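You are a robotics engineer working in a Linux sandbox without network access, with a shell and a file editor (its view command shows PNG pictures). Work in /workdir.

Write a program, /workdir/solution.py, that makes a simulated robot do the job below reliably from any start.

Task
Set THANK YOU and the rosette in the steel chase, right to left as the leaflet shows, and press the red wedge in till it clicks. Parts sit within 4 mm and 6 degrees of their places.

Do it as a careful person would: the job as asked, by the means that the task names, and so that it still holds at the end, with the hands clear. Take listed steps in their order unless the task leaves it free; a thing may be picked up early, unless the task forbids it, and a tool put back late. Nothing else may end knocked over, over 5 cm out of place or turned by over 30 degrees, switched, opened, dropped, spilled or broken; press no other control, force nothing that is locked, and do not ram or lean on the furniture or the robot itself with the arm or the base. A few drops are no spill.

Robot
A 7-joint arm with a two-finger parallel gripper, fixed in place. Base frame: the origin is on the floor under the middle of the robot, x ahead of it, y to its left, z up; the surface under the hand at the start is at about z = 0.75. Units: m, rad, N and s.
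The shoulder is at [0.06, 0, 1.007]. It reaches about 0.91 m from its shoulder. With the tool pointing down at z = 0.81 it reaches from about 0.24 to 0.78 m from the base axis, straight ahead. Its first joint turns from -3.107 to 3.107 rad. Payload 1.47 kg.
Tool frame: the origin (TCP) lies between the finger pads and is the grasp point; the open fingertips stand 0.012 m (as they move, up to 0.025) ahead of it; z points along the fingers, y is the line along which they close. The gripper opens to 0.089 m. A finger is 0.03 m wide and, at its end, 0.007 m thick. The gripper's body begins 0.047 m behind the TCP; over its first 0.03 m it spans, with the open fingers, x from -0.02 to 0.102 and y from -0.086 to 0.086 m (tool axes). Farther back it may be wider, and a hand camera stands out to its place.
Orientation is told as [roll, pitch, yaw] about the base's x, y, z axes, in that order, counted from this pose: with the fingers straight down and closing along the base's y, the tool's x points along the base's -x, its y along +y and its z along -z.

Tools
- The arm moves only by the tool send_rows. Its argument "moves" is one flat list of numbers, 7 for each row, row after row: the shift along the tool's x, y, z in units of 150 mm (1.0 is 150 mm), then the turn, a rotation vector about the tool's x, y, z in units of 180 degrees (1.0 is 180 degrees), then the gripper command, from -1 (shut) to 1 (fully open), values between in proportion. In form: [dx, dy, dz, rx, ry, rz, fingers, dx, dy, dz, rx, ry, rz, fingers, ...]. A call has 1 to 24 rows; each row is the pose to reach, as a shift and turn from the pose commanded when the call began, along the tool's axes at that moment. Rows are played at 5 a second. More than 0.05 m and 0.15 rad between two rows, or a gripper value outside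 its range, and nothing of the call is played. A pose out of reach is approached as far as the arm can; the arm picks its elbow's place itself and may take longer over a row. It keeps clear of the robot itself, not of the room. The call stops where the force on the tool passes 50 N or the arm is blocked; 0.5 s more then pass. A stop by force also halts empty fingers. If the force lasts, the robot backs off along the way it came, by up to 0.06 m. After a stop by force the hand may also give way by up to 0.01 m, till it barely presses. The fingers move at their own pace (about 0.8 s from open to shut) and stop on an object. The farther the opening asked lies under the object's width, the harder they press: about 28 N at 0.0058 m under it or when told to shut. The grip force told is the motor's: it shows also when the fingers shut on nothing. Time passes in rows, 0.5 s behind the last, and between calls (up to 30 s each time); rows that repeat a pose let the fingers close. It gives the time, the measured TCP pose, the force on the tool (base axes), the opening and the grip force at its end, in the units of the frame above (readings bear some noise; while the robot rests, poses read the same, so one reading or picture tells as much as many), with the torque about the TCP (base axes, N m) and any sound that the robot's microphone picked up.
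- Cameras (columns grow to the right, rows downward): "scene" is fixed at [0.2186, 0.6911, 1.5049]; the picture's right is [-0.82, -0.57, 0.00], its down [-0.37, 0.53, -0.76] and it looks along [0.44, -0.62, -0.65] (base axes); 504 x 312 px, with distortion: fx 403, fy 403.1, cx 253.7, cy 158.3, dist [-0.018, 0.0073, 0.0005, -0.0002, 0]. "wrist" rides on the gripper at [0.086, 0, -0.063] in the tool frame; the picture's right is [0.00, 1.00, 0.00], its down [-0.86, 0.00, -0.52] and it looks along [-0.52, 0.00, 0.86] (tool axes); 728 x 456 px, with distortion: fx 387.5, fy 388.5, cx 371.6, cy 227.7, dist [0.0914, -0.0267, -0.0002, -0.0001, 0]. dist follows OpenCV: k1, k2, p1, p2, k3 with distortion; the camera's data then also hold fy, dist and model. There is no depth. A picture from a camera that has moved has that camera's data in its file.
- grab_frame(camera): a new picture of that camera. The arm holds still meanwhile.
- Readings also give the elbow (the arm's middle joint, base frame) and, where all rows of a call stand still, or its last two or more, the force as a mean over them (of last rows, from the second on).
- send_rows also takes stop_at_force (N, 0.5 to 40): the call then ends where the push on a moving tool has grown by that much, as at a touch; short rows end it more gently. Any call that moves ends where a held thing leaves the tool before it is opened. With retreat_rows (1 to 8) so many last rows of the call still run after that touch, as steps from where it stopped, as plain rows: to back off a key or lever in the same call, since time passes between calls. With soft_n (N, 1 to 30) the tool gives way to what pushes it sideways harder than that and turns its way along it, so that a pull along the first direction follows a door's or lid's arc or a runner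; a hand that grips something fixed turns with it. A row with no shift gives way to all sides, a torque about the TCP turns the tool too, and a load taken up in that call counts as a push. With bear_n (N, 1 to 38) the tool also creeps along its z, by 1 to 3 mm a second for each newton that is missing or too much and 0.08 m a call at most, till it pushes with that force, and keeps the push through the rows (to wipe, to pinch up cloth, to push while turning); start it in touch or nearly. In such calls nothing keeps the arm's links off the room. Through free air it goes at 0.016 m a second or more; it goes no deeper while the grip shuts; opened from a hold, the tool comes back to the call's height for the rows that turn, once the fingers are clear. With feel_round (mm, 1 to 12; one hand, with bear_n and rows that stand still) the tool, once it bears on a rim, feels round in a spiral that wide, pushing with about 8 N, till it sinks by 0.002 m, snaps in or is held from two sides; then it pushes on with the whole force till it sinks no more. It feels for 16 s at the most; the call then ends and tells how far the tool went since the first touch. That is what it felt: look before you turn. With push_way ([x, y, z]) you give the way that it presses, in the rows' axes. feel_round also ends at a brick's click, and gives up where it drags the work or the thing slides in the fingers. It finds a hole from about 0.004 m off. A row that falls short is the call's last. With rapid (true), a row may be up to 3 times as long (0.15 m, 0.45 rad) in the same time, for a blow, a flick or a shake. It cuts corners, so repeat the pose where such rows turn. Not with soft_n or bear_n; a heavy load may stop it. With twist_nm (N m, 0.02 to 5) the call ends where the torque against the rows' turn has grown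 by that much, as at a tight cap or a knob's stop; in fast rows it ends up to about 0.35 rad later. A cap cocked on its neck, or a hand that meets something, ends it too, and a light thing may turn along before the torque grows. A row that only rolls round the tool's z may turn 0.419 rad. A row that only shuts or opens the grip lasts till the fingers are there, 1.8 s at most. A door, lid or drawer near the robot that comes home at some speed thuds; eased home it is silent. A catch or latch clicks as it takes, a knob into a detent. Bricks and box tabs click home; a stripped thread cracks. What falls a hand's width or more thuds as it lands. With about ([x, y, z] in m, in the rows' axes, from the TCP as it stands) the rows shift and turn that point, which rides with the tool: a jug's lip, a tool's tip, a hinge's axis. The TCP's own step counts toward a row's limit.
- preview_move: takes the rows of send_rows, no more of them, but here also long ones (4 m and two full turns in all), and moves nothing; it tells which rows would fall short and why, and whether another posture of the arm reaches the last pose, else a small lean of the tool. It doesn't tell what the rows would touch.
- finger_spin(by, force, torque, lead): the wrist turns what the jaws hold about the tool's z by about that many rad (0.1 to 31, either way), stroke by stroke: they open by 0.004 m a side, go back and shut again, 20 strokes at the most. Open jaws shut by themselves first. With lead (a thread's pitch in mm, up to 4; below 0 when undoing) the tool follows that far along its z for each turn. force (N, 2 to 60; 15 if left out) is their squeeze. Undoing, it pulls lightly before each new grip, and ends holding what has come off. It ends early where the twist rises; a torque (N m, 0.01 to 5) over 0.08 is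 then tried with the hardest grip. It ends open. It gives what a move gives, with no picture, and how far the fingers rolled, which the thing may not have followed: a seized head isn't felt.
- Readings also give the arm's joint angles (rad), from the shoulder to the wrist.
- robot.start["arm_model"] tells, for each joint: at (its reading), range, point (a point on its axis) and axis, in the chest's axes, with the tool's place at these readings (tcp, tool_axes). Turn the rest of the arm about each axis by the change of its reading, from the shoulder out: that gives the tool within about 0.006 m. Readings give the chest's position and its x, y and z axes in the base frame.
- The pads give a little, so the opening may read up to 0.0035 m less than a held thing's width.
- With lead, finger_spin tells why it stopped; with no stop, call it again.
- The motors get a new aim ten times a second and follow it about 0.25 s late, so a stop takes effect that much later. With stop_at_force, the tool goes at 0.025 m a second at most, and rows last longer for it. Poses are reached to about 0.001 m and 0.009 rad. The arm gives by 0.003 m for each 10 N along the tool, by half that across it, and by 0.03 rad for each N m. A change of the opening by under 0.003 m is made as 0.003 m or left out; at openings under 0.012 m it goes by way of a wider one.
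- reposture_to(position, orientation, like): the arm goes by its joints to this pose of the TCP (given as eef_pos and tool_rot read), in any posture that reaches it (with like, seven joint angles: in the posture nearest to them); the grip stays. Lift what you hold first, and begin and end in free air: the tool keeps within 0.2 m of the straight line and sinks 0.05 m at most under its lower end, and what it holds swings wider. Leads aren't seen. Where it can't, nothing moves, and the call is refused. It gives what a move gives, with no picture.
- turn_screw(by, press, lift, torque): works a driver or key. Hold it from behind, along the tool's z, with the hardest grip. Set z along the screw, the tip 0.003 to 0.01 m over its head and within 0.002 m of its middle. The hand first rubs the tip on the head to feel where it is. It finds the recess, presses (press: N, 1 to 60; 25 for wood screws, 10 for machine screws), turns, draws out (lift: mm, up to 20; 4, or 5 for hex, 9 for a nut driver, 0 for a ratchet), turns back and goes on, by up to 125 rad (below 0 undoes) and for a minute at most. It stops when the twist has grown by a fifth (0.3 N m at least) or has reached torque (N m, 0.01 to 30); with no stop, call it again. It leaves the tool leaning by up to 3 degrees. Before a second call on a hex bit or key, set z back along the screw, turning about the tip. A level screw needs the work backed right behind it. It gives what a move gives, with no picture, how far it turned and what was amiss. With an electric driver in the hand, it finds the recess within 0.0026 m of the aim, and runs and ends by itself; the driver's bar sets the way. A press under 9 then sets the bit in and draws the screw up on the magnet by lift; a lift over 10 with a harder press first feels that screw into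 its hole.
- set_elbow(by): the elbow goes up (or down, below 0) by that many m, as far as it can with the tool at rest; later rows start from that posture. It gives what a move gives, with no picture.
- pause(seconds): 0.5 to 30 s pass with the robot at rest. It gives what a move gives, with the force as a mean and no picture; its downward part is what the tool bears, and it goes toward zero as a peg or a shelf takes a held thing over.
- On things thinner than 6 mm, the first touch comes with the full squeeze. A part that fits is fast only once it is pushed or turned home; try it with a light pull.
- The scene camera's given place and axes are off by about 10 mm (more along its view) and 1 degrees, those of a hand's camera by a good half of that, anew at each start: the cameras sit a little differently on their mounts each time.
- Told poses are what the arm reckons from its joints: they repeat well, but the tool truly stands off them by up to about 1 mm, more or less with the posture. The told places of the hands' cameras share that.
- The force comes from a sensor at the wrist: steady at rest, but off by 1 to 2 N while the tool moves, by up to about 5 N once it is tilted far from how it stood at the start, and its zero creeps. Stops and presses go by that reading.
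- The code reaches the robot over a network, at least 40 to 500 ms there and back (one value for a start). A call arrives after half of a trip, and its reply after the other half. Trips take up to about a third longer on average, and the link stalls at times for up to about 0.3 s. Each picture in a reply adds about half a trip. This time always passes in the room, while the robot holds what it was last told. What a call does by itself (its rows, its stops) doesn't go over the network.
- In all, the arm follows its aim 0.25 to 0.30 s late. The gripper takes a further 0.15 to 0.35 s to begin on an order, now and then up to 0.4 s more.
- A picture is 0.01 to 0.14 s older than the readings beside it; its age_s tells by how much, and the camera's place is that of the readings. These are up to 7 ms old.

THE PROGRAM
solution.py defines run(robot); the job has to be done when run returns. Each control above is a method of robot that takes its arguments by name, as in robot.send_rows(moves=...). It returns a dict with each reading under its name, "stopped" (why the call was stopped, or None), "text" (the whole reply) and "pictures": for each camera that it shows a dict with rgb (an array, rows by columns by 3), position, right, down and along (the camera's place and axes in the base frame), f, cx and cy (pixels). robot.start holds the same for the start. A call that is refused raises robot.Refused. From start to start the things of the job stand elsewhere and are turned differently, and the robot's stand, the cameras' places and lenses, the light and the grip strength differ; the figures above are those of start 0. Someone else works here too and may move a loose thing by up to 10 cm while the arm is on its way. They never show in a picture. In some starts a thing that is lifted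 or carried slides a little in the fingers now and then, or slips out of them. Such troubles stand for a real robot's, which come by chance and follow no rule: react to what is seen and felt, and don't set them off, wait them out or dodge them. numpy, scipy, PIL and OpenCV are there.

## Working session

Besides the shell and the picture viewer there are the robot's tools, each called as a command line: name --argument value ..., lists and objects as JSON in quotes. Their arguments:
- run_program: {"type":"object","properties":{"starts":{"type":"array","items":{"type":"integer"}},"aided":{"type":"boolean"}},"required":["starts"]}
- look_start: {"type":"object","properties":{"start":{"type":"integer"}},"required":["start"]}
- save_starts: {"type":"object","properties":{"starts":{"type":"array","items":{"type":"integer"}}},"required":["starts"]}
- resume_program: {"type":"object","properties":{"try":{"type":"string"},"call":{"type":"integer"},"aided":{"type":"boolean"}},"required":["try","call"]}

Start 0 reads:
time_s: 0.0
eef_pos: [0.423, -0.2331, 1.0829]
tool_rot: [0.0, 0.002, 0.002]
contact_force: [0.0, 0.0, 0.0]
torque: [0.0, 0.0, 0.0]
grip_width: 0.0888
grip_force: 0.1
joint angles: [-0.614, -0.159, 0.04, 1.88, 0.005, 1.422, 2.564]
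elbow: [0.0661, -0.001, 1.3051]
chest position: [0.0001, -0.0001, 1.0069]
chest axes: [[1.0, -0.0002, 0.0], [0.0002, 1.0, 0.0], [0.0, 0.0, 1.0]]
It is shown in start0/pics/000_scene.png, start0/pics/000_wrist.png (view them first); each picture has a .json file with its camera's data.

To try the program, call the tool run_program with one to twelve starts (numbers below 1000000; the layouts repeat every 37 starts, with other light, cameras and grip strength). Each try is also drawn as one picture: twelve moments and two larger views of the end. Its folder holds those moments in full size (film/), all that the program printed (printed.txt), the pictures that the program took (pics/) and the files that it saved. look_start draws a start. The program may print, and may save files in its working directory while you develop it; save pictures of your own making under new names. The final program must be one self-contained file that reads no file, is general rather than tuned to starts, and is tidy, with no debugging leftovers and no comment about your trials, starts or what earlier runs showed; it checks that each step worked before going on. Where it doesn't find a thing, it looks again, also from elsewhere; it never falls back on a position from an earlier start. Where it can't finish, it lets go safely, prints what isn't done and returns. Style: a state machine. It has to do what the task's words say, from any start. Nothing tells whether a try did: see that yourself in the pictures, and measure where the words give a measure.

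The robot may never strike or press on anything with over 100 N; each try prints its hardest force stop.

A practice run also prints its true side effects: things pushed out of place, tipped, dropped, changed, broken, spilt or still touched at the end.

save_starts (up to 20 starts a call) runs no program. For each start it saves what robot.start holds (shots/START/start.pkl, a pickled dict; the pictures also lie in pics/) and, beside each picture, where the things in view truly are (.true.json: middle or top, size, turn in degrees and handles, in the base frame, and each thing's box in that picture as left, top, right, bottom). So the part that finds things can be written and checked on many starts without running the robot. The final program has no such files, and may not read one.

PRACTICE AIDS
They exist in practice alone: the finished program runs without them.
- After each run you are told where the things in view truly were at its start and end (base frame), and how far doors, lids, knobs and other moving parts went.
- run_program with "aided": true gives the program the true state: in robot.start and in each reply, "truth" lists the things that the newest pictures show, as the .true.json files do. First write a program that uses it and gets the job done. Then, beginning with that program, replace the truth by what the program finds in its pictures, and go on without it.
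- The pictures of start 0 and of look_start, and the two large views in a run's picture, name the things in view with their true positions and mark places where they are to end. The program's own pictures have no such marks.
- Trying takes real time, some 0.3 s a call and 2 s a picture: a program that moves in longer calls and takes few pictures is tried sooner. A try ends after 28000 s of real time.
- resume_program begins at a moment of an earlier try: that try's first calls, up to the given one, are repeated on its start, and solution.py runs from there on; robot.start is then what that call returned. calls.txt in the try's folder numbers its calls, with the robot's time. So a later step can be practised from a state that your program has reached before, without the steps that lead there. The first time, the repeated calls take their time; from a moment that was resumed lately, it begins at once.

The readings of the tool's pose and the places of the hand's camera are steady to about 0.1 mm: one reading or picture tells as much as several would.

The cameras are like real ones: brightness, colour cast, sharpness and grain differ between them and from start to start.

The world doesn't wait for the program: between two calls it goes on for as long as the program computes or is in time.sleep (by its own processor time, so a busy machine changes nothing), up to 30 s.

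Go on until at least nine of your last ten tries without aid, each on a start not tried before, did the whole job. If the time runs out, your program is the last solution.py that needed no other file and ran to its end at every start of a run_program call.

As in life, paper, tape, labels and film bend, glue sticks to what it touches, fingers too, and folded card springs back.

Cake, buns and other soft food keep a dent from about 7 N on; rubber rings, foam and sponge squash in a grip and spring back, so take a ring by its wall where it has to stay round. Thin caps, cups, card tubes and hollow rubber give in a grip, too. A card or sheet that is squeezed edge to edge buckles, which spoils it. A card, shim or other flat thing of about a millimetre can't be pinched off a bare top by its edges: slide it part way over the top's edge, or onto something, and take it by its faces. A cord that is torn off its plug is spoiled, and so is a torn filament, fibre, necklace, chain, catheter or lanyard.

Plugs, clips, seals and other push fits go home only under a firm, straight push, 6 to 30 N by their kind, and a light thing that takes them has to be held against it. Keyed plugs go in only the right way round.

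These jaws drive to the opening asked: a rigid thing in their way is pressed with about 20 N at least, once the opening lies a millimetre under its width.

```bash
cd /workdir; ls -laR . | head -50; cat start0/pics/*.json; nproc; python3 -c "import numpy, scipy, cv2, PIL, sys; print(sys.version, numpy.__version__, scipy.__version__, cv2.__version__, PIL.__version__)"
```

```text
.:
total 16
drwxr-xr-x  4 agent agent 4096 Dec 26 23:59 .
drwxr-xr-x 22 root  root  4096 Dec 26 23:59 ..
drwxr-xr-x  2 agent agent 4096 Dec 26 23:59 pics
drwxr-xr-x  3 agent agent 4096 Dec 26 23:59 start0

./pics:
total 8
drwxr-xr-x 2 agent agent 4096 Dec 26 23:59 .
drwxr-xr-x 4 agent agent 4096 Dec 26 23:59 ..

./start0:
total 12
drwxr-xr-x 3 agent agent 4096 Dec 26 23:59 .
drwxr-xr-x 4 agent agent 4096 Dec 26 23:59 ..
drwxr-xr-x 2 agent agent 4096 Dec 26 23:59 pics

./start0/pics:
total 696
drwxr-xr-x 2 agent agent   4096 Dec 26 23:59 .
drwxr-xr-x 3 agent agent   4096 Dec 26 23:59 ..
-rw-r--r-- 1 agent agent    275 Jan  1  1970 000_scene.json
-rw-r--r-- 1 agent agent 236962 Jan  1  1970 000_scene.png
-rw-r--r-- 1 agent agent    276 Jan  1  1970 000_wrist.json
-rw-r--r-- 1 agent agent 458619 Jan  1  1970 000_wrist.png
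{"position": [0.2186, 0.6911, 1.5049], "right": [-0.819, -0.5738, 0.0], "down": [-0.3735, 0.5331, -0.7591], "along": [0.4356, -0.6217, -0.651], "f": 403.0, "cx": 253.7, "cy": 158.3, "fy": 403.1, "dist": [-0.018, 0.0073, 0.0005, -0.0002, 0], "model": "radial", "age_s": 0.045}{"position": [0.3371, -0.2326, 1.1463], "right": [-0.0011, 1.0, 0.0004], "down": [0.8559, 0.0007, 0.5171], "along": [0.5171, 0.0009, -0.8559], "f": 387.5, "cx": 371.6, "cy": 227.7, "fy": 388.5, "dist": [0.0914, -0.0267, -0.0002, -0.0001, 0], "model": "radial", "age_s": 0.044}2
3.13.15 (main, Aug  5 2026, 12:25:43) [GCC 15.3.0] 2.3.5 1.16.1 4.12.0 12.3.0
```

View /workdir/start0/pics/000_scene.png

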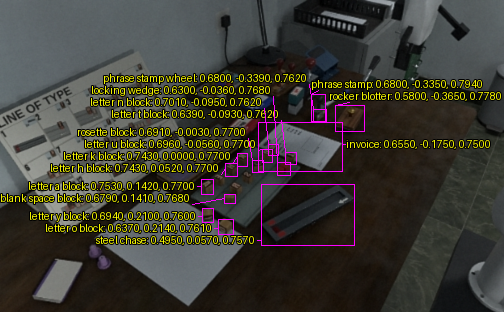

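View /workdir/start0/pics/000_wrist.png

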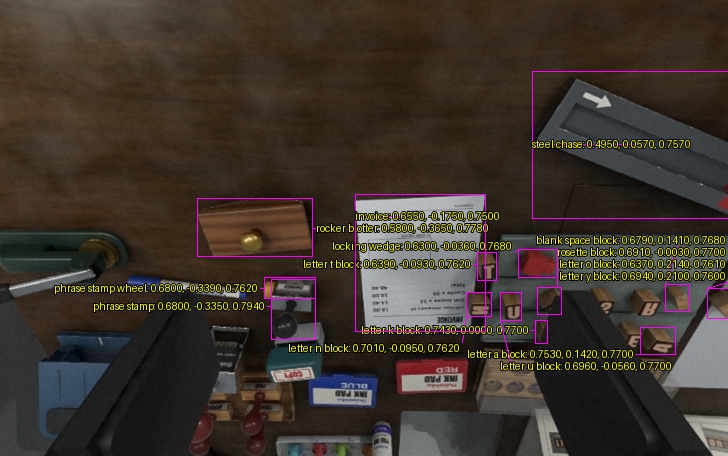

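save_starts --starts '[0,1,2,3,4,5,6,7,8,9,10,11,12,13,14,15,16,17,18,19]'

```text
shots/0: start.pkl, pics/000_scene.true.json, pics/000_wrist.true.json
shots/1: start.pkl, pics/000_scene.true.json, pics/000_wrist.true.json
shots/2: start.pkl, pics/000_scene.true.json, pics/000_wrist.true.json
shots/3: start.pkl, pics/000_scene.true.json, pics/000_wrist.true.json
shots/4: start.pkl, pics/000_scene.true.json, pics/000_wrist.true.json
shots/5: start.pkl, pics/000_scene.true.json, pics/000_wrist.true.json
shots/6: start.pkl, pics/000_scene.true.json, pics/000_wrist.true.json
shots/7: start.pkl, pics/000_scene.true.json, pics/000_wrist.true.json
shots/8: start.pkl, pics/000_scene.true.json, pics/000_wrist.true.json
shots/9: start.pkl, pics/000_scene.true.json, pics/000_wrist.true.json
shots/10: start.pkl, pics/000_scene.true.json, pics/000_wrist.true.json
shots/11: start.pkl, pics/000_scene.true.json, pics/000_wrist.true.json
shots/12: start.pkl, pics/000_scene.true.json, pics/000_wrist.true.json
shots/13: start.pkl, pics/000_scene.true.json, pics/000_wrist.true.json
shots/14: start.pkl, pics/000_scene.true.json, pics/000_wrist.true.json
shots/15: start.pkl, pics/000_scene.true.json, pics/000_wrist.true.json
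shots/16: start.pkl, pics/000_scene.true.json, pics/000_wrist.true.json
shots/17: start.pkl, pics/000_scene.true.json, pics/000_wrist.true.json
shots/18: start.pkl, pics/000_scene.true.json, pics/000_wrist.true.json
shots/19: start.pkl, pics/000_scene.true.json, pics/000_wrist.true.json
```

look_start --start 1

```text
time_s: 0.0
eef_pos: [0.4192, 0.0228, 1.0569]
tool_rot: [0.0, 0.0, -0.002]
contact_force: [0.0, 0.0, 0.0]
torque: [0.0, 0.0, 0.0]
grip_width: 0.0888
grip_force: 0.2
joint angles: [1.377, -0.824, -0.89, 2.133, -0.607, 1.6, -2.482]
elbow: [0.0631, -0.1969, 1.23]
chest position: [0.0, 0.0, 1.007]
chest axes: [[1.0, -0.0002, 0.0], [0.0002, 1.0, 0.0], [0.0, 0.0, 1.0]]
pictures: runs/002_start1/pics/000_scene.png, runs/002_start1/pics/000_wrist.png
```

```bash
cd /workdir; ls shots/0 shots/0/pics; cat shots/0/pics/000_scene.true.json; echo; python3 -c "
import pickle
d=pickle.load(open('shots/0/start.pkl','rb'))
for k,v in d.items():
    if k=='pictures':
        for c,p in v.items():
            print(c,{a:(b if a!='rgb' else b.shape) for a,b in p.items()})
    else: print(k,repr(v))
"
```

```text
shots/0:
pics
start.pkl

shots/0/pics:
000_scene.json
000_scene.png
000_scene.true.json
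000_wrist.json
000_wrist.png
000_wrist.true.json
{"time_s": 0.0, "things": [{"name": "steel chase", "centre": [0.495, 0.057, 0.757], "size": [0.248, 0.061, 0.014], "yaw": -111.0, "tilt": 0, "foot_top_z": [0.75, 0.764], "box": [261, 184, 354, 245]}, {"name": "letter t block", "centre": [0.639, -0.093, 0.762], "size": [0.018, 0.024, 0.023], "yaw": 99.0, "tilt": 1, "foot_top_z": [0.75, 0.774], "box": [285, 152, 296, 164]}, {"name": "letter h block", "centre": [0.743, 0.052, 0.77], "size": [0.02, 0.024, 0.023], "yaw": -90.0, "tilt": 0, "foot_top_z": [0.758, 0.781], "box": [225, 163, 237, 176]}, {"name": "letter a block", "centre": [0.753, 0.142, 0.77], "size": [0.021, 0.024, 0.023], "yaw": 169.0, "tilt": 0, "foot_top_z": [0.758, 0.781], "box": [201, 179, 213, 194]}, {"name": "letter n block", "centre": [0.701, -0.095, 0.762], "size": [0.02, 0.024, 0.023], "yaw": -179.0, "tilt": 1, "foot_top_z": [0.75, 0.774], "box": [268, 144, 278, 155]}, {"name": "letter k block", "centre": [0.743, 0.0, 0.77], "size": [0.02, 0.024, 0.023], "yaw": -90.0, "tilt": 0, "foot_top_z": [0.758, 0.781], "box": [237, 153, 247, 166]}, {"name": "blank space block", "centre": [0.679, 0.141, 0.768], "size": [0.012, 0.024, 0.02], "yaw": 121.0, "tilt": 0, "foot_top_z": [0.758, 0.777], "box": [224, 194, 235, 203]}, {"name": "letter y block", "centre": [0.694, 0.21, 0.76], "size": [0.02, 0.024, 0.023], "yaw": 91.0, "tilt": 90, "foot_top_z": [0.75, 0.77], "box": [202, 208, 213, 222]}, {"name": "letter o block", "centre": [0.637, 0.214, 0.761], "size": [0.021, 0.024, 0.023], "yaw": 82.0, "tilt": 90, "foot_top_z": [0.75, 0.771], "box": [218, 219, 233, 234]}, {"name": "letter u block", "centre": [0.696, -0.056, 0.77], "size": [0.02, 0.024, 0.023], "yaw": 100.0, "tilt": 0, "foot_top_z": [0.758, 0.781], "box": [262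, 149, 272, 162]}, {"name": "rosette block", "centre": [0.691, -0.003, 0.77], "size": [0.027, 0.024, 0.023], "yaw": 45.0, "tilt": 0, "foot_top_z": [0.758, 0.781], "box": [252, 160, 263, 172]}, {"name": "locking wedge", "centre": [0.63, -0.036, 0.768], "size": [0.02, 0.024, 0.036], "yaw": 78.0, "tilt": 90, "foot_top_z": [0.758, 0.778], "box": [277, 162, 290, 175]}, {"name": "rocker blotter", "centre": [0.58, -0.365, 0.778], "size": [0.116, 0.058, 0.056], "yaw": -84.0, "tilt": 0, "foot_top_z": [0.75, 0.805], "box": [335, 105, 364, 131]}, {"name": "phrase stamp", "centre": [0.68, -0.335, 0.794], "size": [0.049, 0.028, 0.082], "yaw": -95.0, "tilt": 0, "foot_top_z": [0.753, 0.835], "box": [311, 94, 325, 121]}, {"name": "invoice", "centre": [0.655, -0.175, 0.75], "corners": [[0.764, -0.244, 0.75], [0.756, -0.096, 0.75], [0.546, -0.107, 0.75], [0.554, -0.255, 0.75]], "top_z": 0.75, "own_corners": [[0.546, -0.107, 0.75], [0.554, -0.255, 0.75], [0.764, -0.244, 0.75], [0.756, -0.096, 0.75]], "lies_open": 1.0, "box": [258, 122, 342, 171]}, {"name": "phrase stamp wheel", "centre": [0.68, -0.339, 0.762], "handles": [[0.677, -0.367, 0.762]], "moves": "turns", "axis": [-0.09, -1.0, 0.0], "pivot": [0.68, -0.335, 0.762], "now": 0.0, "shut_open": [0.0, 270.0], "box": [313, 109, 326, 122]}]}
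stopped None
text 'time_s: 0.0\neef_pos: [0.423, -0.2331, 1.0829]\ntool_rot: [0.0, 0.002, 0.002]\ncontact_force: [0.0, 0.0, 0.0]\ntorque: [0.0, 0.0, 0.0]\ngrip_width: 0.0888\ngrip_force: 0.1\njoint angles: [-0.614, -0.159, 0.04, 1.88, 0.005, 1.422, 2.564]\nelbow: [0.0661, -0.001, 1.3051]\nchest position: [0.0001, -0.0001, 1.0069]\nchest axes: [[1.0, -0.0002, 0.0], [0.0002, 1.0, 0.0], [0.0, 0.0, 1.0]]'
time_s 0.0
eef_pos [0.423, -0.2331, 1.0829]
tool_rot [0.0, 0.002, 0.002]
contact_force [0.0, 0.0, 0.0]
torque [0.0, 0.0, 0.0]
grip_width 0.0888
grip_force 0.1
joint angles [-0.614, -0.159, 0.04, 1.88, 0.005, 1.422, 2.564]
elbow [0.0661, -0.001, 1.3051]
chest position [0.0001, -0.0001, 1.0069]
chest axes [[1.0, -0.0002, 0.0], [0.0002, 1.0, 0.0], [0.0, 0.0, 1.0]]
scene {'position': array([0.2186, 0.6911, 1.5049]), 'right': array([-0.819 , -0.5738,  0.    ]), 'down': array([-0.3735,  0.5331, -0.7591]), 'along': array([ 0.4356, -0.6217, -0.651 ]), 'f': 403.0, 'cx': 253.7, 'cy': 158.3, 'fy': 403.1, 'dist': array([-0.018 ,  0.0073,  0.0005, -0.0002,  0.    ]), 'model': 'radial', 'age_s': 0.045, 'rgb': (312, 504, 3)}
wrist {'position': array([ 0.3371, -0.2326,  1.1463]), 'right': array([-1.1e-03,  1.0e+00,  4.0e-04]), 'down': array([8.559e-01, 7.000e-04, 5.171e-01]), 'along': array([ 0.5171,  0.0009, -0.8559]), 'f': 387.5, 'cx': 371.6, 'cy': 227.7, 'fy': 388.5, 'dist': array([ 0.0914, -0.0267, -0.0002, -0.0001,  0.    ]), 'model': 'radial', 'age_s': 0.044, 'rgb': (456, 728, 3)}
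arm_model {'at': [-0.61488, -0.15882, 0.04032, 1.88042, 0.00593, 1.42157, 2.56459], 'range': [[-3.05433, 3.05433], [-2.02458, 2.05949], [-3.05433, 3.05433], [-0.05236, 3.15905], [-3.05433, 3.05433], [-1.65806, 3.10669], [-3.05433, 3.05433]], 'point': [[0.06, 0.0, 0.0], [0.06, 0.0, 0.0], [0.0221, 0.0267, 0.2893], [0.0657, -0.0014, 0.2976], [0.3597, -0.1918, 0.3227], [0.3597, -0.1918, 0.3227], [0.4233, -0.2331, 0.2256]], 'axis': [[0.0, 0.0, 1.0], [0.5769, 0.8168, 0.0], [-0.1292, 0.0912, 0.9874], [0.5438, 0.8392, -0.0064], [0.8291, -0.5385, -0.1504], [0.5446, 0.8387, -0.0006], [-0.0018, 0.0005, -1.0]], 'slides': [False, False, False, False, False, False, False], 'tcp': [0.423, -0.233, 0.0758], 'tool_axes': [[-1.0, -0.0011, 0.0018], [-0.0011, 1.0, 0.0005], [-0.0018, 0.0005, -1.0]]}
```

View /workdir/runs/002_start1/pics/000_wrist.png

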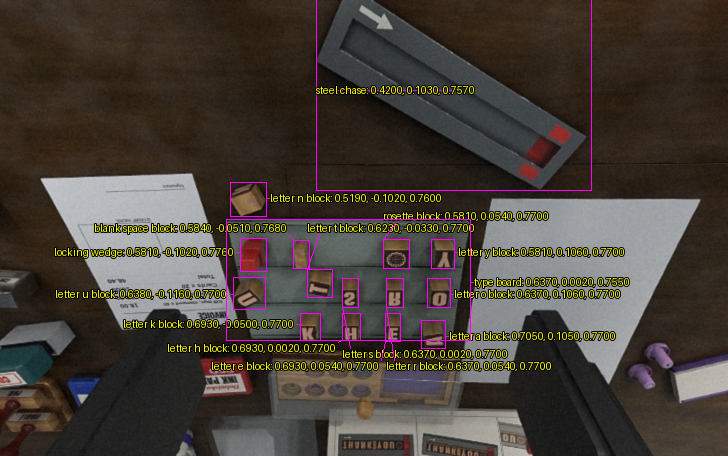

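View /workdir/runs/002_start1/pics/000_scene.png

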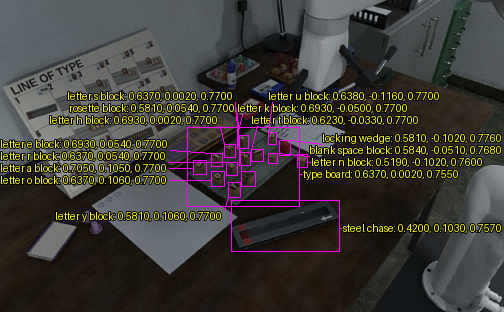

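```bash
cd /workdir; mkdir -p dev; cat > dev/montage.py <<'EOF'
import sys, cv2, numpy as np
def montage(paths, cols, out, scale=1.0, gamma=1.0):
    ims=[]
    for p in paths:
        im=cv2.imread(p) if isinstance(p,str) else p
        if scale!=1: im=cv2.resize(im,None,fx=scale,fy=scale,interpolation=cv2.INTER_CUBIC if scale>1 else cv2.INTER_AREA)
        if gamma!=1: im=(255*(im/255.)**gamma).astype(np.uint8)
        ims.append(im)
    h=max(i.shape[0] for i in ims); w=max(i.shape[1] for i in ims)
    rows=(len(ims)+cols-1)//cols
    M=np.zeros((rows*h,cols*w,3),np.uint8)
    for k,i in enumerate(ims):
        if i.ndim==2: i=cv2.cvtColor(i,cv2.COLOR_GRAY2BGR)
        M[(k//cols)*h:(k//cols)*h+i.shape[0],(k%cols)*w:(k%cols)*w+i.shape[1]]=i
    cv2.imwrite(out,M)
EOF
cd dev; python3 -c "
from montage import *
montage([f'../shots/{i}/pics/000_wrist.png' for i in range(6)],2,'m1.png',gamma=0.7)
montage([f'../shots/{i}/pics/000_scene.png' for i in range(12)],3,'m2.png',gamma=0.7)
"
cd ..; python3 - <<'EOF'
import json
for s in range(20):
    T={}
    for c in ['scene','wrist']:
        for t in json.load(open(f'shots/{s}/pics/000_{c}.true.json'))['things']:
            T[t['name']]=t
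    print('---',s)
    for n,t in T.items():
        if any(k in n for k in ['block','wedge','chase','board']) and s<5:
            print(n,t['centre'],t.get('size'),t.get('yaw'),t.get('tilt'),t.get('foot_top_z'))
    print([n for n in T if not any(k in n for k in ['block','wedge','chase','board'])])
EOF
```

```text
--- 0
steel chase [0.495, 0.057, 0.757] [0.248, 0.061, 0.014] -111.0 0 [0.75, 0.764]
letter t block [0.639, -0.093, 0.762] [0.018, 0.024, 0.023] 99.0 1 [0.75, 0.774]
letter h block [0.743, 0.052, 0.77] [0.02, 0.024, 0.023] -90.0 0 [0.758, 0.781]
letter a block [0.753, 0.142, 0.77] [0.021, 0.024, 0.023] 169.0 0 [0.758, 0.781]
letter n block [0.701, -0.095, 0.762] [0.02, 0.024, 0.023] -179.0 1 [0.75, 0.774]
letter k block [0.743, 0.0, 0.77] [0.02, 0.024, 0.023] -90.0 0 [0.758, 0.781]
blank space block [0.679, 0.141, 0.768] [0.012, 0.024, 0.02] 121.0 0 [0.758, 0.777]
letter y block [0.694, 0.21, 0.76] [0.02, 0.024, 0.023] 91.0 90 [0.75, 0.77]
letter o block [0.637, 0.214, 0.761] [0.021, 0.024, 0.023] 82.0 90 [0.75, 0.771]
letter u block [0.696, -0.056, 0.77] [0.02, 0.024, 0.023] 100.0 0 [0.758, 0.781]
rosette block [0.691, -0.003, 0.77] [0.027, 0.024, 0.023] 45.0 0 [0.758, 0.781]
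locking wedge [0.63, -0.036, 0.768] [0.02, 0.024, 0.036] 78.0 90 [0.758, 0.778]
['rocker blotter', 'phrase stamp', 'invoice', 'phrase stamp wheel']
--- 1
steel chase [0.42, 0.103, 0.757] [0.248, 0.061, 0.014] -119.0 0 [0.75, 0.764]
letter t block [0.623, -0.033, 0.77] [0.018, 0.024, 0.023] 165.0 0 [0.758, 0.781]
letter h block [0.693, 0.002, 0.77] [0.02, 0.024, 0.023] -90.0 0 [0.758, 0.781]
letter a block [0.705, 0.105, 0.77] [0.021, 0.024, 0.023] -170.0 0 [0.758, 0.781]
letter n block [0.519, -0.102, 0.76] [0.02, 0.024, 0.023] -159.0 90 [0.75, 0.77]
letter k block [0.693, -0.05, 0.77] [0.02, 0.024, 0.023] -90.0 0 [0.758, 0.781]
blank space block [0.584, -0.051, 0.768] [0.012, 0.024, 0.02] 92.0 0 [0.758, 0.777]
letter y block [0.581, 0.106, 0.77] [0.02, 0.024, 0.023] -90.0 0 [0.758, 0.781]
letter o block [0.637, 0.106, 0.77] [0.021, 0.024, 0.023] -90.0 0 [0.758, 0.781]
letter u block [0.638, -0.116, 0.77] [0.02, 0.024, 0.023] 31.0 0 [0.758, 0.781]
rosette block [0.581, 0.054, 0.77] [0.027, 0.024, 0.023] -90.0 0 [0.758, 0.781]
locking wedge [0.581, -0.102, 0.776] [0.02, 0.024, 0.036] -90.0 0 [0.758, 0.794]
letter s block [0.637, 0.002, 0.77] [0.018, 0.024, 0.023] -90.0 0 [0.758, 0.781]
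letter r block [0.637, 0.054, 0.77] [0.019, 0.024, 0.023] -90.0 0 [0.758, 0.781]
type board [0.637, 0.002, 0.755] [0.264, 0.176, 0.011] -90.0 0 [0.75, 0.761]
letter e block [0.693, 0.054, 0.77] [0.017, 0.024, 0.023] -90.0 0 [0.758, 0.781]
[]
--- 2
steel chase [0.495, 0.017, 0.757] [0.248, 0.061, 0.014] -99.0 0 [0.75, 0.764]
letter t block [0.633, 0.058, 0.77] [0.018, 0.024, 0.023] -139.0 0 [0.758, 0.781]
letter h block [0.743, 0.002, 0.77] [0.02, 0.024, 0.023] -90.0 0 [0.758, 0.781]
letter a block [0.749, 0.097, 0.77] [0.021, 0.024, 0.023] 127.0 0 [0.758, 0.781]
letter n block [0.743, -0.102, 0.77] [0.02, 0.024, 0.023] -90.0 0 [0.758, 0.781]
letter k block [0.743, -0.05, 0.77] [0.02, 0.024, 0.023] -90.0 0 [0.758, 0.781]
blank space block [0.637, -0.054, 0.768] [0.012, 0.024, 0.02] -90.0 0 [0.758, 0.777]
letter y block [0.636, -0.02, 0.77] [0.02, 0.024, 0.023] -155.0 0 [0.758, 0.781]
letter o block [0.687, 0.106, 0.77] [0.021, 0.024, 0.023] -90.0 0 [0.758, 0.781]
letter u block [0.678, -0.138, 0.767] [0.02, 0.024, 0.023] 48.0 27 [0.75, 0.784]
rosette block [0.645, 0.151, 0.765] [0.027, 0.024, 0.023] 15.0 20 [0.75, 0.78]
locking wedge [0.63, -0.139, 0.765] [0.02, 0.024, 0.036] -72.0 78 [0.749, 0.782]
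letter r block [0.687, 0.054, 0.77] [0.019, 0.024, 0.023] -90.0 0 [0.758, 0.781]
letter s block [0.687, 0.002, 0.77] [0.018, 0.024, 0.023] -90.0 0 [0.758, 0.781]
type board [0.687, 0.002, 0.755] [0.264, 0.176, 0.011] -90.0 0 [0.75, 0.761]
letter e block [0.743, 0.054, 0.77] [0.017, 0.024, 0.023] -90.0 0 [0.758, 0.781]
[]
--- 3
steel chase [0.458, 0.225, 0.757] [0.248, 0.061, 0.014] 92.0 0 [0.75, 0.764]
letter t block [0.593, 0.091, 0.77] [0.018, 0.024, 0.023] -158.0 0 [0.758, 0.781]
letter h block [0.698, 0.151, 0.77] [0.02, 0.024, 0.023] -87.0 0 [0.758, 0.781]
letter a block [0.699, 0.243, 0.77] [0.021, 0.024, 0.023] -153.0 0 [0.758, 0.781]
letter n block [0.703, 0.047, 0.77] [0.02, 0.024, 0.023] -87.0 0 [0.758, 0.781]
letter k block [0.701, 0.099, 0.77] [0.02, 0.024, 0.023] -87.0 0 [0.758, 0.781]
blank space block [0.654, 0.112, 0.768] [0.012, 0.024, 0.02] 56.0 0 [0.758, 0.777]
letter y block [0.581, 0.249, 0.77] [0.02, 0.024, 0.023] -87.0 0 [0.758, 0.781]
letter o block [0.637, 0.252, 0.77] [0.021, 0.024, 0.023] -87.0 0 [0.758, 0.781]
letter u block [0.647, 0.044, 0.77] [0.02, 0.024, 0.023] -87.0 0 [0.758, 0.781]
rosette block [0.583, 0.197, 0.77] [0.027, 0.024, 0.023] -87.0 0 [0.758, 0.781]
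locking wedge [0.591, 0.041, 0.776] [0.02, 0.024, 0.036] -87.0 0 [0.758, 0.794]
letter s block [0.642, 0.148, 0.77] [0.018, 0.024, 0.023] -87.0 0 [0.758, 0.781]
['invoice', 'rocker blotter', 'phrase stamp']
--- 4
steel chase [0.445, 0.086, 0.757] [0.248, 0.061, 0.014] -76.0 0 [0.75, 0.764]
letter t block [0.637, 0.05, 0.77] [0.018, 0.024, 0.023] -90.0 0 [0.758, 0.781]
letter h block [0.693, 0.102, 0.77] [0.02, 0.024, 0.023] -90.0 0 [0.758, 0.781]
letter a block [0.705, 0.19, 0.77] [0.021, 0.024, 0.023] -179.0 0 [0.758, 0.781]
letter n block [0.693, -0.002, 0.77] [0.02, 0.024, 0.023] -90.0 0 [0.758, 0.781]
letter k block [0.693, 0.05, 0.77] [0.02, 0.024, 0.023] -90.0 0 [0.758, 0.781]
blank space block [0.594, 0.169, 0.768] [0.012, 0.024, 0.02] 161.0 0 [0.758, 0.777]
letter y block [0.683, 0.245, 0.766] [0.02, 0.024, 0.023] -12.0 31 [0.75, 0.782]
letter o block [0.633, 0.232, 0.77] [0.021, 0.024, 0.023] 127.0 0 [0.758, 0.781]
letter u block [0.624, -0.026, 0.77] [0.02, 0.024, 0.023] 75.0 0 [0.758, 0.781]
rosette block [0.575, 0.063, 0.77] [0.027, 0.024, 0.023] 141.0 0 [0.758, 0.781]
locking wedge [0.581, -0.002, 0.776] [0.02, 0.024, 0.036] -90.0 0 [0.758, 0.794]
['rocker blotter', 'phrase stamp', 'phrase stamp wheel', 'invoice']
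--- 5
[]
--- 6
['invoice', 'rocker blotter', 'phrase stamp']
--- 7
['invoice', 'phrase stamp', 'rocker blotter']
--- 8
[]
--- 9
['invoice']
--- 10
['stamped sheet']
--- 11
[]
--- 12
['stamped sheet']
--- 13
['invoice']
--- 14
[]
--- 15
['phrase stamp', 'rocker blotter', 'invoice', 'phrase stamp wheel']
--- 16
['invoice']
--- 17
['stamped sheet']
--- 18
['invoice', 'phrase stamp', 'rocker blotter', 'phrase stamp wheel']
--- 19
[]
```

save_starts --starts '[20,21,22,23,24,25,26,27,28,29,30,31,32,33,34,35,36]'

```text
shots/20: start.pkl, pics/000_scene.true.json, pics/000_wrist.true.json
shots/21: start.pkl, pics/000_scene.true.json, pics/000_wrist.true.json
shots/22: start.pkl, pics/000_scene.true.json, pics/000_wrist.true.json
shots/23: start.pkl, pics/000_scene.true.json, pics/000_wrist.true.json
shots/24: start.pkl, pics/000_scene.true.json, pics/000_wrist.true.json
shots/25: start.pkl, pics/000_scene.true.json, pics/000_wrist.true.json
shots/26: start.pkl, pics/000_scene.true.json, pics/000_wrist.true.json
shots/27: start.pkl, pics/000_scene.true.json, pics/000_wrist.true.json
shots/28: start.pkl, pics/000_scene.true.json, pics/000_wrist.true.json
shots/29: start.pkl, pics/000_scene.true.json, pics/000_wrist.true.json
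shots/30: start.pkl, pics/000_scene.true.json, pics/000_wrist.true.json
shots/31: start.pkl, pics/000_scene.true.json, pics/000_wrist.true.json
shots/32: start.pkl, pics/000_scene.true.json, pics/000_wrist.true.json
shots/33: start.pkl, pics/000_scene.true.json, pics/000_wrist.true.json
shots/34: start.pkl, pics/000_scene.true.json, pics/000_wrist.true.json
shots/35: start.pkl, pics/000_scene.true.json, pics/000_wrist.true.json
shots/36: start.pkl, pics/000_scene.true.json, pics/000_wrist.true.json
```

View /workdir/dev/m1.png

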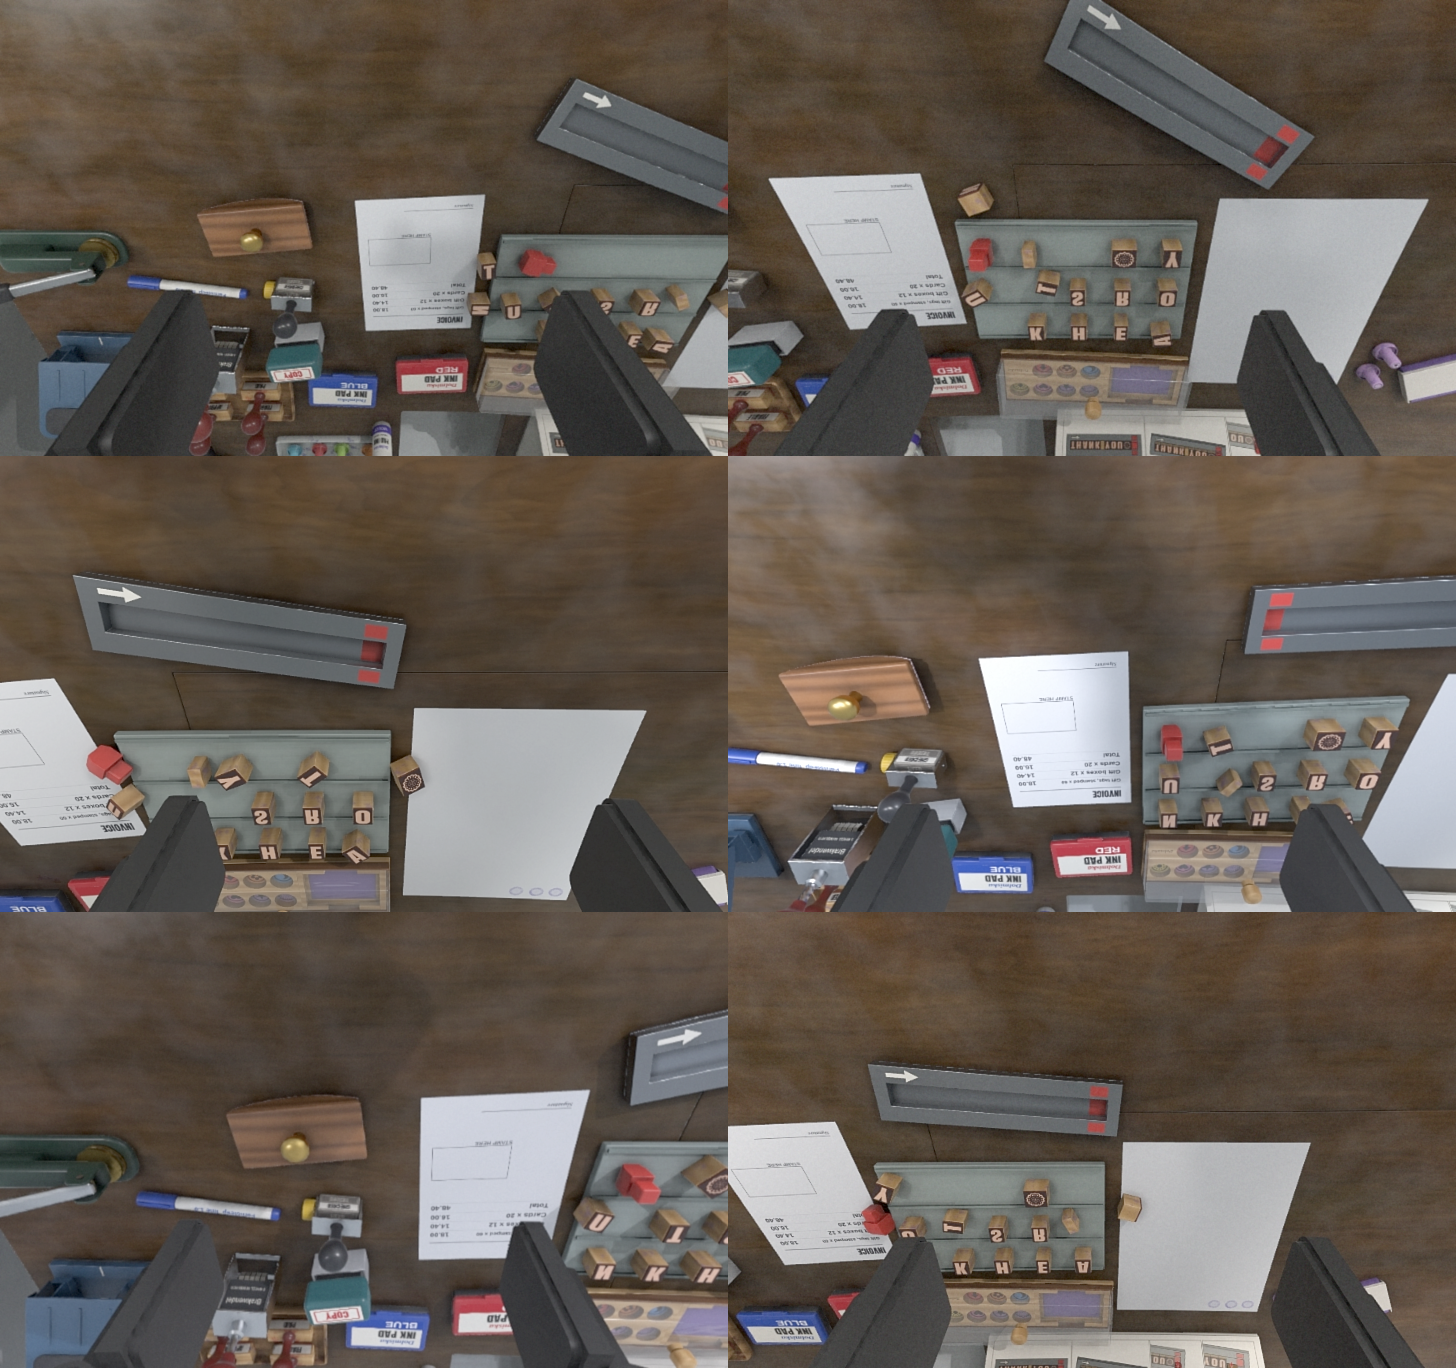

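View /workdir/dev/m2.png

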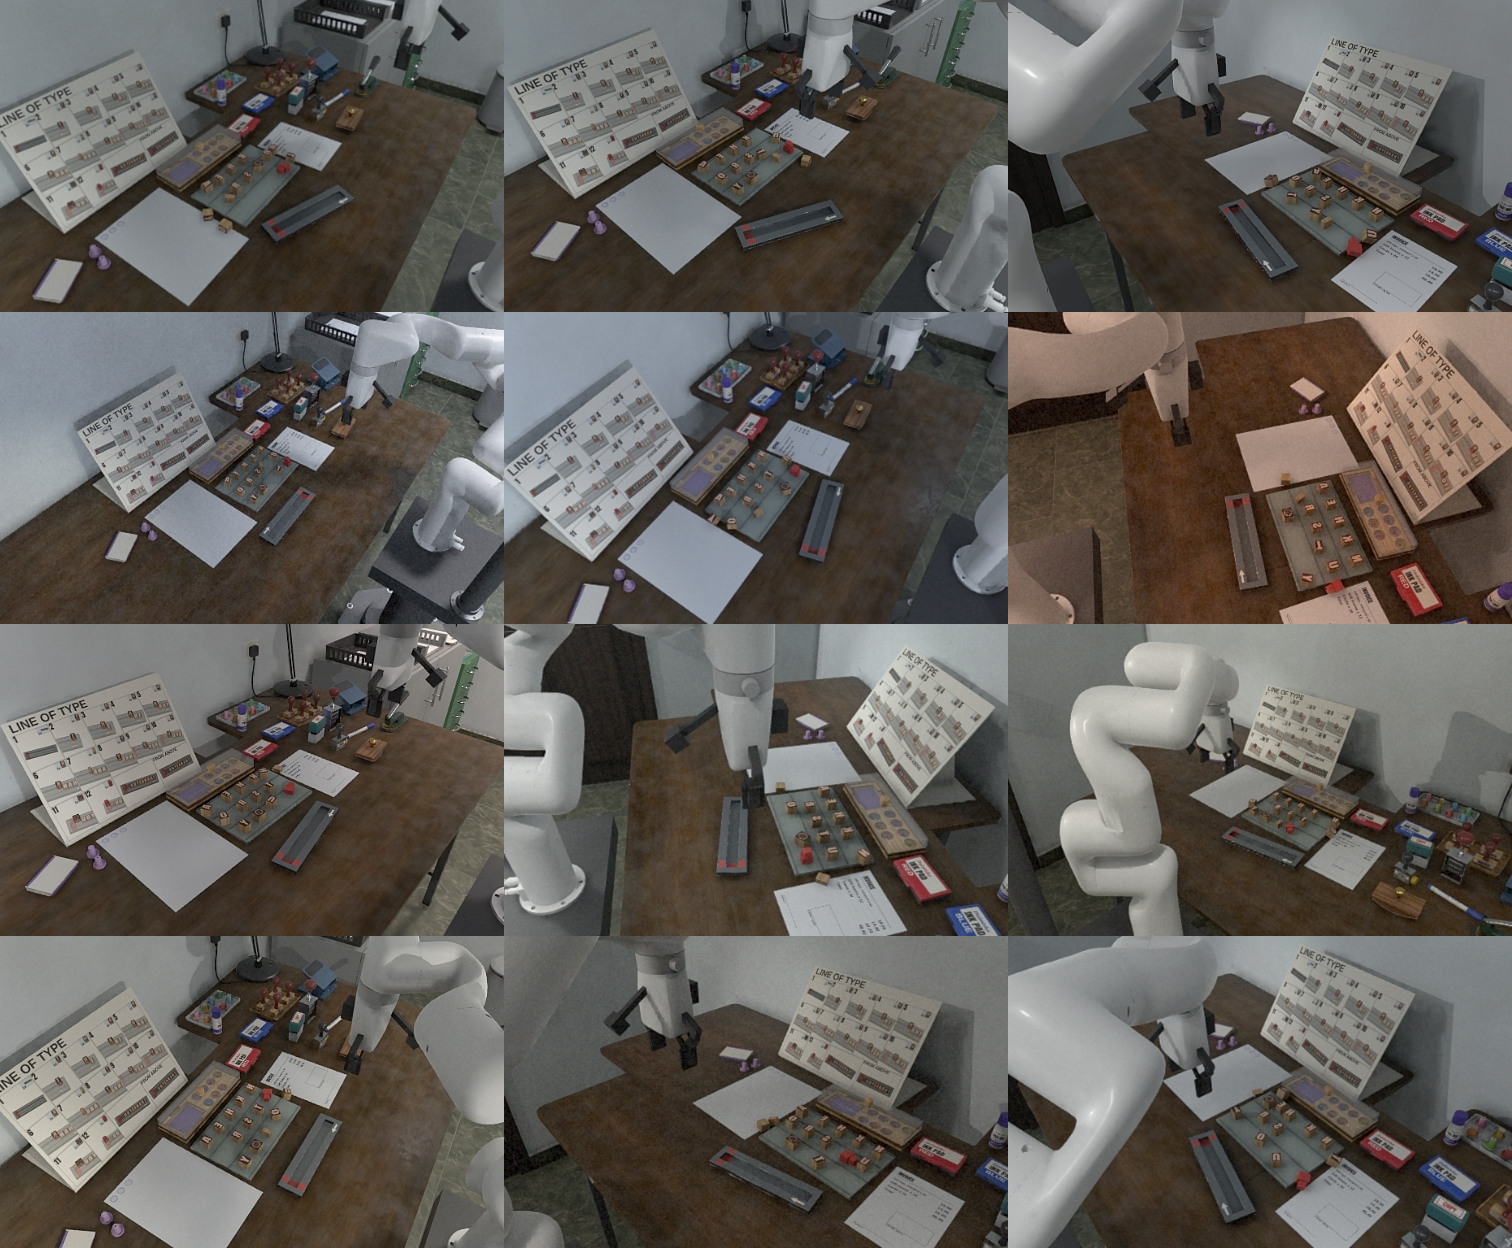

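```bash
cd /workdir; python3 - <<'EOF'
import json,pickle
for s in range(37):
    T={}
    for c in ['scene','wrist']:
        for t in json.load(open(f'shots/{s}/pics/000_{c}.true.json'))['things']:
            T[t['name']]=t
    d=pickle.load(open(f'shots/{s}/start.pkl','rb'))
    c=T.get('steel chase'); b=T.get('type board')
    o=f"{s}: eef{d['eef_pos']} ch{c['centre'][:2] if c else None},{c['yaw'] if c else None} bd{(b['centre'][:2],b['yaw']) if b else None} n={sum(('block' in n or 'wedge' in n) for n in T)} |"
    for n,t in T.items():
        if ('block' in n or 'wedge' in n) and t['tilt']>2:
            o+=f" {n.replace('letter ','').replace(' block','')}:{t['tilt']}@{t['centre'][0]:.2f},{t['centre'][1]:.2f}"
    print(o)
EOF
```

```text
0: eef[0.423, -0.2331, 1.0829] ch[0.495, 0.057],-111.0 bdNone n=11 | y:90@0.69,0.21 o:90@0.64,0.21 locking wedge:90@0.63,-0.04
1: eef[0.4192, 0.0228, 1.0569] ch[0.42, 0.103],-119.0 bd([0.637, 0.002], -90.0) n=14 | n:90@0.52,-0.10
2: eef[0.4454, 0.1255, 1.0012] ch[0.495, 0.017],-99.0 bd([0.687, 0.002], -90.0) n=14 | u:27@0.68,-0.14 rosette:20@0.65,0.15 locking wedge:78@0.63,-0.14
3: eef[0.4155, -0.0299, 1.0398] ch[0.458, 0.225],92.0 bdNone n=12 |
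4: eef[0.4466, -0.2516, 1.0019] ch[0.445, 0.086],-76.0 bdNone n=11 | y:31@0.68,0.24
5: eef[0.4252, 0.1821, 1.0706] ch[0.517, 0.076],-95.0 bd([0.687, 0.052], -90.0) n=14 | o:90@0.66,0.21 locking wedge:94@0.68,-0.09
6: eef[0.4591, -0.0594, 1.0487] ch[0.509, 0.118],-79.0 bdNone n=12 | blank space:90@0.74,-0.05 locking wedge:88@0.64,0.01
7: eef[0.443, -0.1354, 1.0556] ch[0.445, 0.07],78.0 bdNone n=12 | blank space:90@0.60,-0.10 y:89@0.59,0.21
8: eef[0.4378, 0.2122, 1.0025] ch[0.473, 0.079],-81.0 bd([0.637, 0.102], -90.0) n=14 | u:30@0.65,-0.04 locking wedge:90@0.58,0.06
9: eef[0.4393, -0.1459, 1.0288] ch[0.473, -0.048],-89.0 bd([0.651, -0.036], -90.0) n=13 | u:20@0.61,-0.18 locking wedge:90@0.66,-0.15
10: eef[0.4113, 0.2117, 1.041] ch[0.513, 0.078],-78.0 bd([0.687, 0.052], -90.0) n=13 | blank space:27@0.66,0.20 y:89@0.64,0.21 locking wedge:90@0.68,-0.02
11: eef[0.4528, 0.0949, 0.9899] ch[0.46, 0.038],-104.0 bd([0.637, 0.052], -90.0) n=14 | t:22@0.67,-0.10 a:26@0.74,0.15 blank space:89@0.69,0.20 locking wedge:101@0.58,-0.09
12: eef[0.3255, 0.3791, 1.0049] ch[0.455, 0.098],-102.0 bdNone n=12 | locking wedge:59@0.65,-0.04
13: eef[0.4986, -0.0424, 1.0551] ch[0.466, 0.086],-92.0 bd([0.637, 0.052], -90.0) n=13 | o:90@0.67,0.21
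14: eef[0.4592, -0.0595, 1.0319] ch[0.5, -0.02],78.0 bd([0.687, -0.098], -90.0) n=14 | locking wedge:74@0.65,-0.24
15: eef[0.4832, -0.2285, 1.0052] ch[0.45, 0.072],105.0 bdNone n=11 | t:23@0.57,-0.09 a:90@0.72,0.21
16: eef[0.4285, 0.019, 1.0066] ch[0.5, 0.068],103.0 bd([0.687, 0.052], -90.0) n=13 | y:90@0.63,0.21 o:27@0.68,0.20 locking wedge:90@0.65,-0.08
17: eef[0.4207, 0.3288, 1.0517] ch[0.474, 0.042],-88.0 bdNone n=12 | n:90@0.72,-0.11 rosette:26@0.64,0.20 locking wedge:90@0.57,-0.03
18: eef[0.4607, -0.0463, 1.0036] ch[0.447, 0.137],77.0 bdNone n=11 | t:23@0.62,0.30 locking wedge:90@0.57,0.08
19: eef[0.3913, 0.0191, 1.0802] ch[0.475, -0.003],-95.0 bd([0.637, -0.048], -90.0) n=14 | y:17@0.58,0.10 locking wedge:90@0.66,-0.21
20: eef[0.485, -0.0201, 1.0122] ch[0.476, 0.127],90.0 bd([0.637, 0.102], -90.0) n=13 | u:90@0.63,-0.05 locking wedge:88@0.57,0.03
21: eef[0.4413, 0.2588, 1.0919] ch[0.53, -0.042],-98.0 bdNone n=11 | rosette:90@0.70,-0.21 locking wedge:71@0.64,-0.19
22: eef[0.3774, 0.1042, 1.0797] ch[0.45, 0.076],-107.0 bd([0.637, 0.052], -90.0) n=14 | y:90@0.58,0.21 locking wedge:90@0.58,-0.10
23: eef[0.4082, 0.2181, 1.0385] ch[0.499, 0.082],-76.0 bd([0.693, 0.044], -91.0) n=13 | t:11@0.68,-0.02 locking wedge:91@0.71,-0.10
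24: eef[0.449, -0.1655, 1.0843] ch[0.499, -0.02],-107.0 bdNone n=12 | n:74@0.79,-0.10 o:23@0.70,0.15 locking wedge:72@0.64,-0.14
25: eef[0.4398, -0.2713, 1.0694] ch[0.471, 0.114],82.0 bdNone n=11 | y:90@0.68,0.16 u:18@0.63,-0.14
26: eef[0.4776, -0.2113, 1.0033] ch[0.511, -0.01],72.0 bdNone n=11 | rosette:14@0.66,0.15 locking wedge:90@0.63,-0.13
27: eef[0.4673, 0.0835, 0.9955] ch[0.471, 0.046],-88.0 bd([0.637, 0.052], -90.0) n=14 | n:25@0.69,-0.10 locking wedge:90@0.58,0.01
28: eef[0.4861, -0.2069, 1.0205] ch[0.511, 0.021],-93.0 bdNone n=11 | blank space:21@0.63,0.15
29: eef[0.476, -0.2422, 0.9971] ch[0.444, -0.03],122.0 bdNone n=12 | n:9@0.71,-0.17 locking wedge:90@0.57,-0.18
30: eef[0.4181, 0.3321, 1.0594] ch[0.449, 0.039],-80.0 bdNone n=12 | o:21@0.63,0.20 rosette:17@0.65,-0.10 locking wedge:99@0.59,-0.09
31: eef[0.3657, 0.0233, 1.0814] ch[0.501, 0.074],-72.0 bdNone n=11 | blank space:32@0.72,-0.08 locking wedge:90@0.65,0.01
32: eef[0.446, -0.1253, 1.0359] ch[0.46, 0.145],-99.0 bdNone n=11 | n:90@0.71,-0.01 locking wedge:90@0.59,0.01
33: eef[0.4469, -0.2164, 1.0083] ch[0.479, 0.063],-98.0 bdNone n=11 | blank space:89@0.61,0.21 rosette:19@0.65,0.20
34: eef[0.44, 0.2428, 1.0712] ch[0.446, 0.164],-101.0 bd([0.637, 0.152], -90.0) n=14 | locking wedge:87@0.60,0.05
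35: eef[0.4812, -0.2314, 0.9875] ch[0.462, 0.126],-86.0 bdNone n=11 | t:22@0.64,0.30 h:90@0.74,0.12 locking wedge:90@0.64,0.02
36: eef[0.3783, 0.0522, 1.0738] ch[0.45, 0.01],-89.0 bd([0.64, 0.061], -91.0) n=14 | n:16@0.70,-0.09 u:89@0.61,-0.10 locking wedge:95@0.59,0.01
```

```bash
cd /workdir; cat > dev/base.py <<'EOF'
import numpy as np, cv2, pickle, json
from scipy.spatial.transform import Rotation as Rot
R0 = np.diag([-1.0, 1.0, -1.0])
def rot_of(rpy): return Rot.from_euler('xyz', rpy).as_matrix() @ R0
def rpy_of(R): return Rot.from_matrix(R @ R0).as_euler('xyz')
def rv(v): return Rot.from_rotvec(v).as_matrix()
CAM_P=np.array([0.086,0,-0.063])
class Arm:
    def __init__(s, robot):
        s.robot=robot; s.last=robot.start; s.grip=1.0; s.sync(); s.log=[]
    def sync(s):
        s.p=np.array(s.last['eef_pos'],float); s.R=rot_of(s.last['tool_rot'])
    def path(s, poses, step=0.045, turn=0.14):
        rows=[]; p,R,g=s.p,s.R,s.grip
        for q,Q,h in poses:
            w=Rot.from_matrix(R.T@Q).as_rotvec()
            n=max(1,int(np.ceil(np.linalg.norm(q-p)/step)),int(np.ceil(np.linalg.norm(w)/turn)))
            for k in range(1,n+1): rows.append((p+(q-p)*k/n,R@rv(w*k/n),h))
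            p,R,g=q,Q,h
        return rows
    def play(s, rows, **kw):
        for i in range(0,len(rows),24):
            part=rows[i:i+24]; mv=[]
            for q,Q,h in part:
                mv+=list(s.R.T@(q-s.p)/0.15)+list(Rot.from_matrix(s.R.T@Q).as_rotvec()/np.pi)+[h]
            s.last=s.robot.send_rows(moves=[float(x) for x in mv],**kw)
            s.p,s.R,s.grip=part[-1]
            if s.last['stopped']:
                print('STOP',s.last['stopped']); s.sync(); break
        return s.last
    def go(s,p=None,R=None,g=None,step=0.045,turn=0.14,**kw):
        p=s.p if p is None else np.array(p,float); R=s.R if R is None else R; g=s.grip if g is None else g
        return s.play(s.path([(p,R,g)],step,turn),**kw)
    def shot(s,name='wrist'):
        r=s.robot.grab_frame(camera=name); s.log.append(r); return r
    def save(s,fn='log.pkl'): pickle.dump(s.log,open(fn,'wb'))
def campose(target, dist, pitch=0.0, yaw=0.0):
    R=rot_of([0,pitch,yaw]); along=R@np.array([-0.515,0,0.857])
    c=np.array(target)-dist*along
    return c-R@CAM_P,R
EOF
cat > dev/ex1.py <<'EOF'
def run(robot):
    a=Arm(robot)
    def look(*args,**kw):
        p,R=campose(*args,**kw); r=a.go(p,R); print(np.round(p,3),r['eef_pos'],r['tool_rot'],r['joint angles'], list(r.get('pictures',{}).keys())); r=a.shot(); return r
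    r=look([0.637,0.0,0.76],0.33,pitch=0.3)
    print(r['text']); print(r.keys())
    look([0.90,0.15,0.88],0.36,pitch=-0.45)
    look([0.90,0.05,0.88],0.24,pitch=-0.45)
    look([0.90,0.22,0.88],0.24,pitch=-0.45)
    look([0.87,0.05,0.82],0.2,pitch=-0.35)
    look([0.87,0.22,0.82],0.2,pitch=-0.35)
    look([0.637,0.0,0.76],0.25,pitch=0.0)
    look([0.60,-0.09,0.77],0.17,pitch=0.0)
    look([0.60,-0.09,0.77],0.17,pitch=0.0,yaw=1.2)
    look([0.60,-0.09,0.77],0.17,pitch=0.0,yaw=0)
    look([0.65,0.05,0.77],0.18,pitch=0.3)
    look([0.42,0.103,0.76],0.25,pitch=0.5,yaw=-0.5)
    look([0.465,0.185,0.76],0.16,pitch=0.0,yaw=-0.5)
    look([0.465,0.185,0.76],0.16,pitch=0.0,yaw=1.07)
    look([0.375,0.02,0.76],0.16,pitch=0.0,yaw=-0.5)
    a.save()
EOF
cat dev/base.py dev/ex1.py > solution.py
```

```text
(no output)
```

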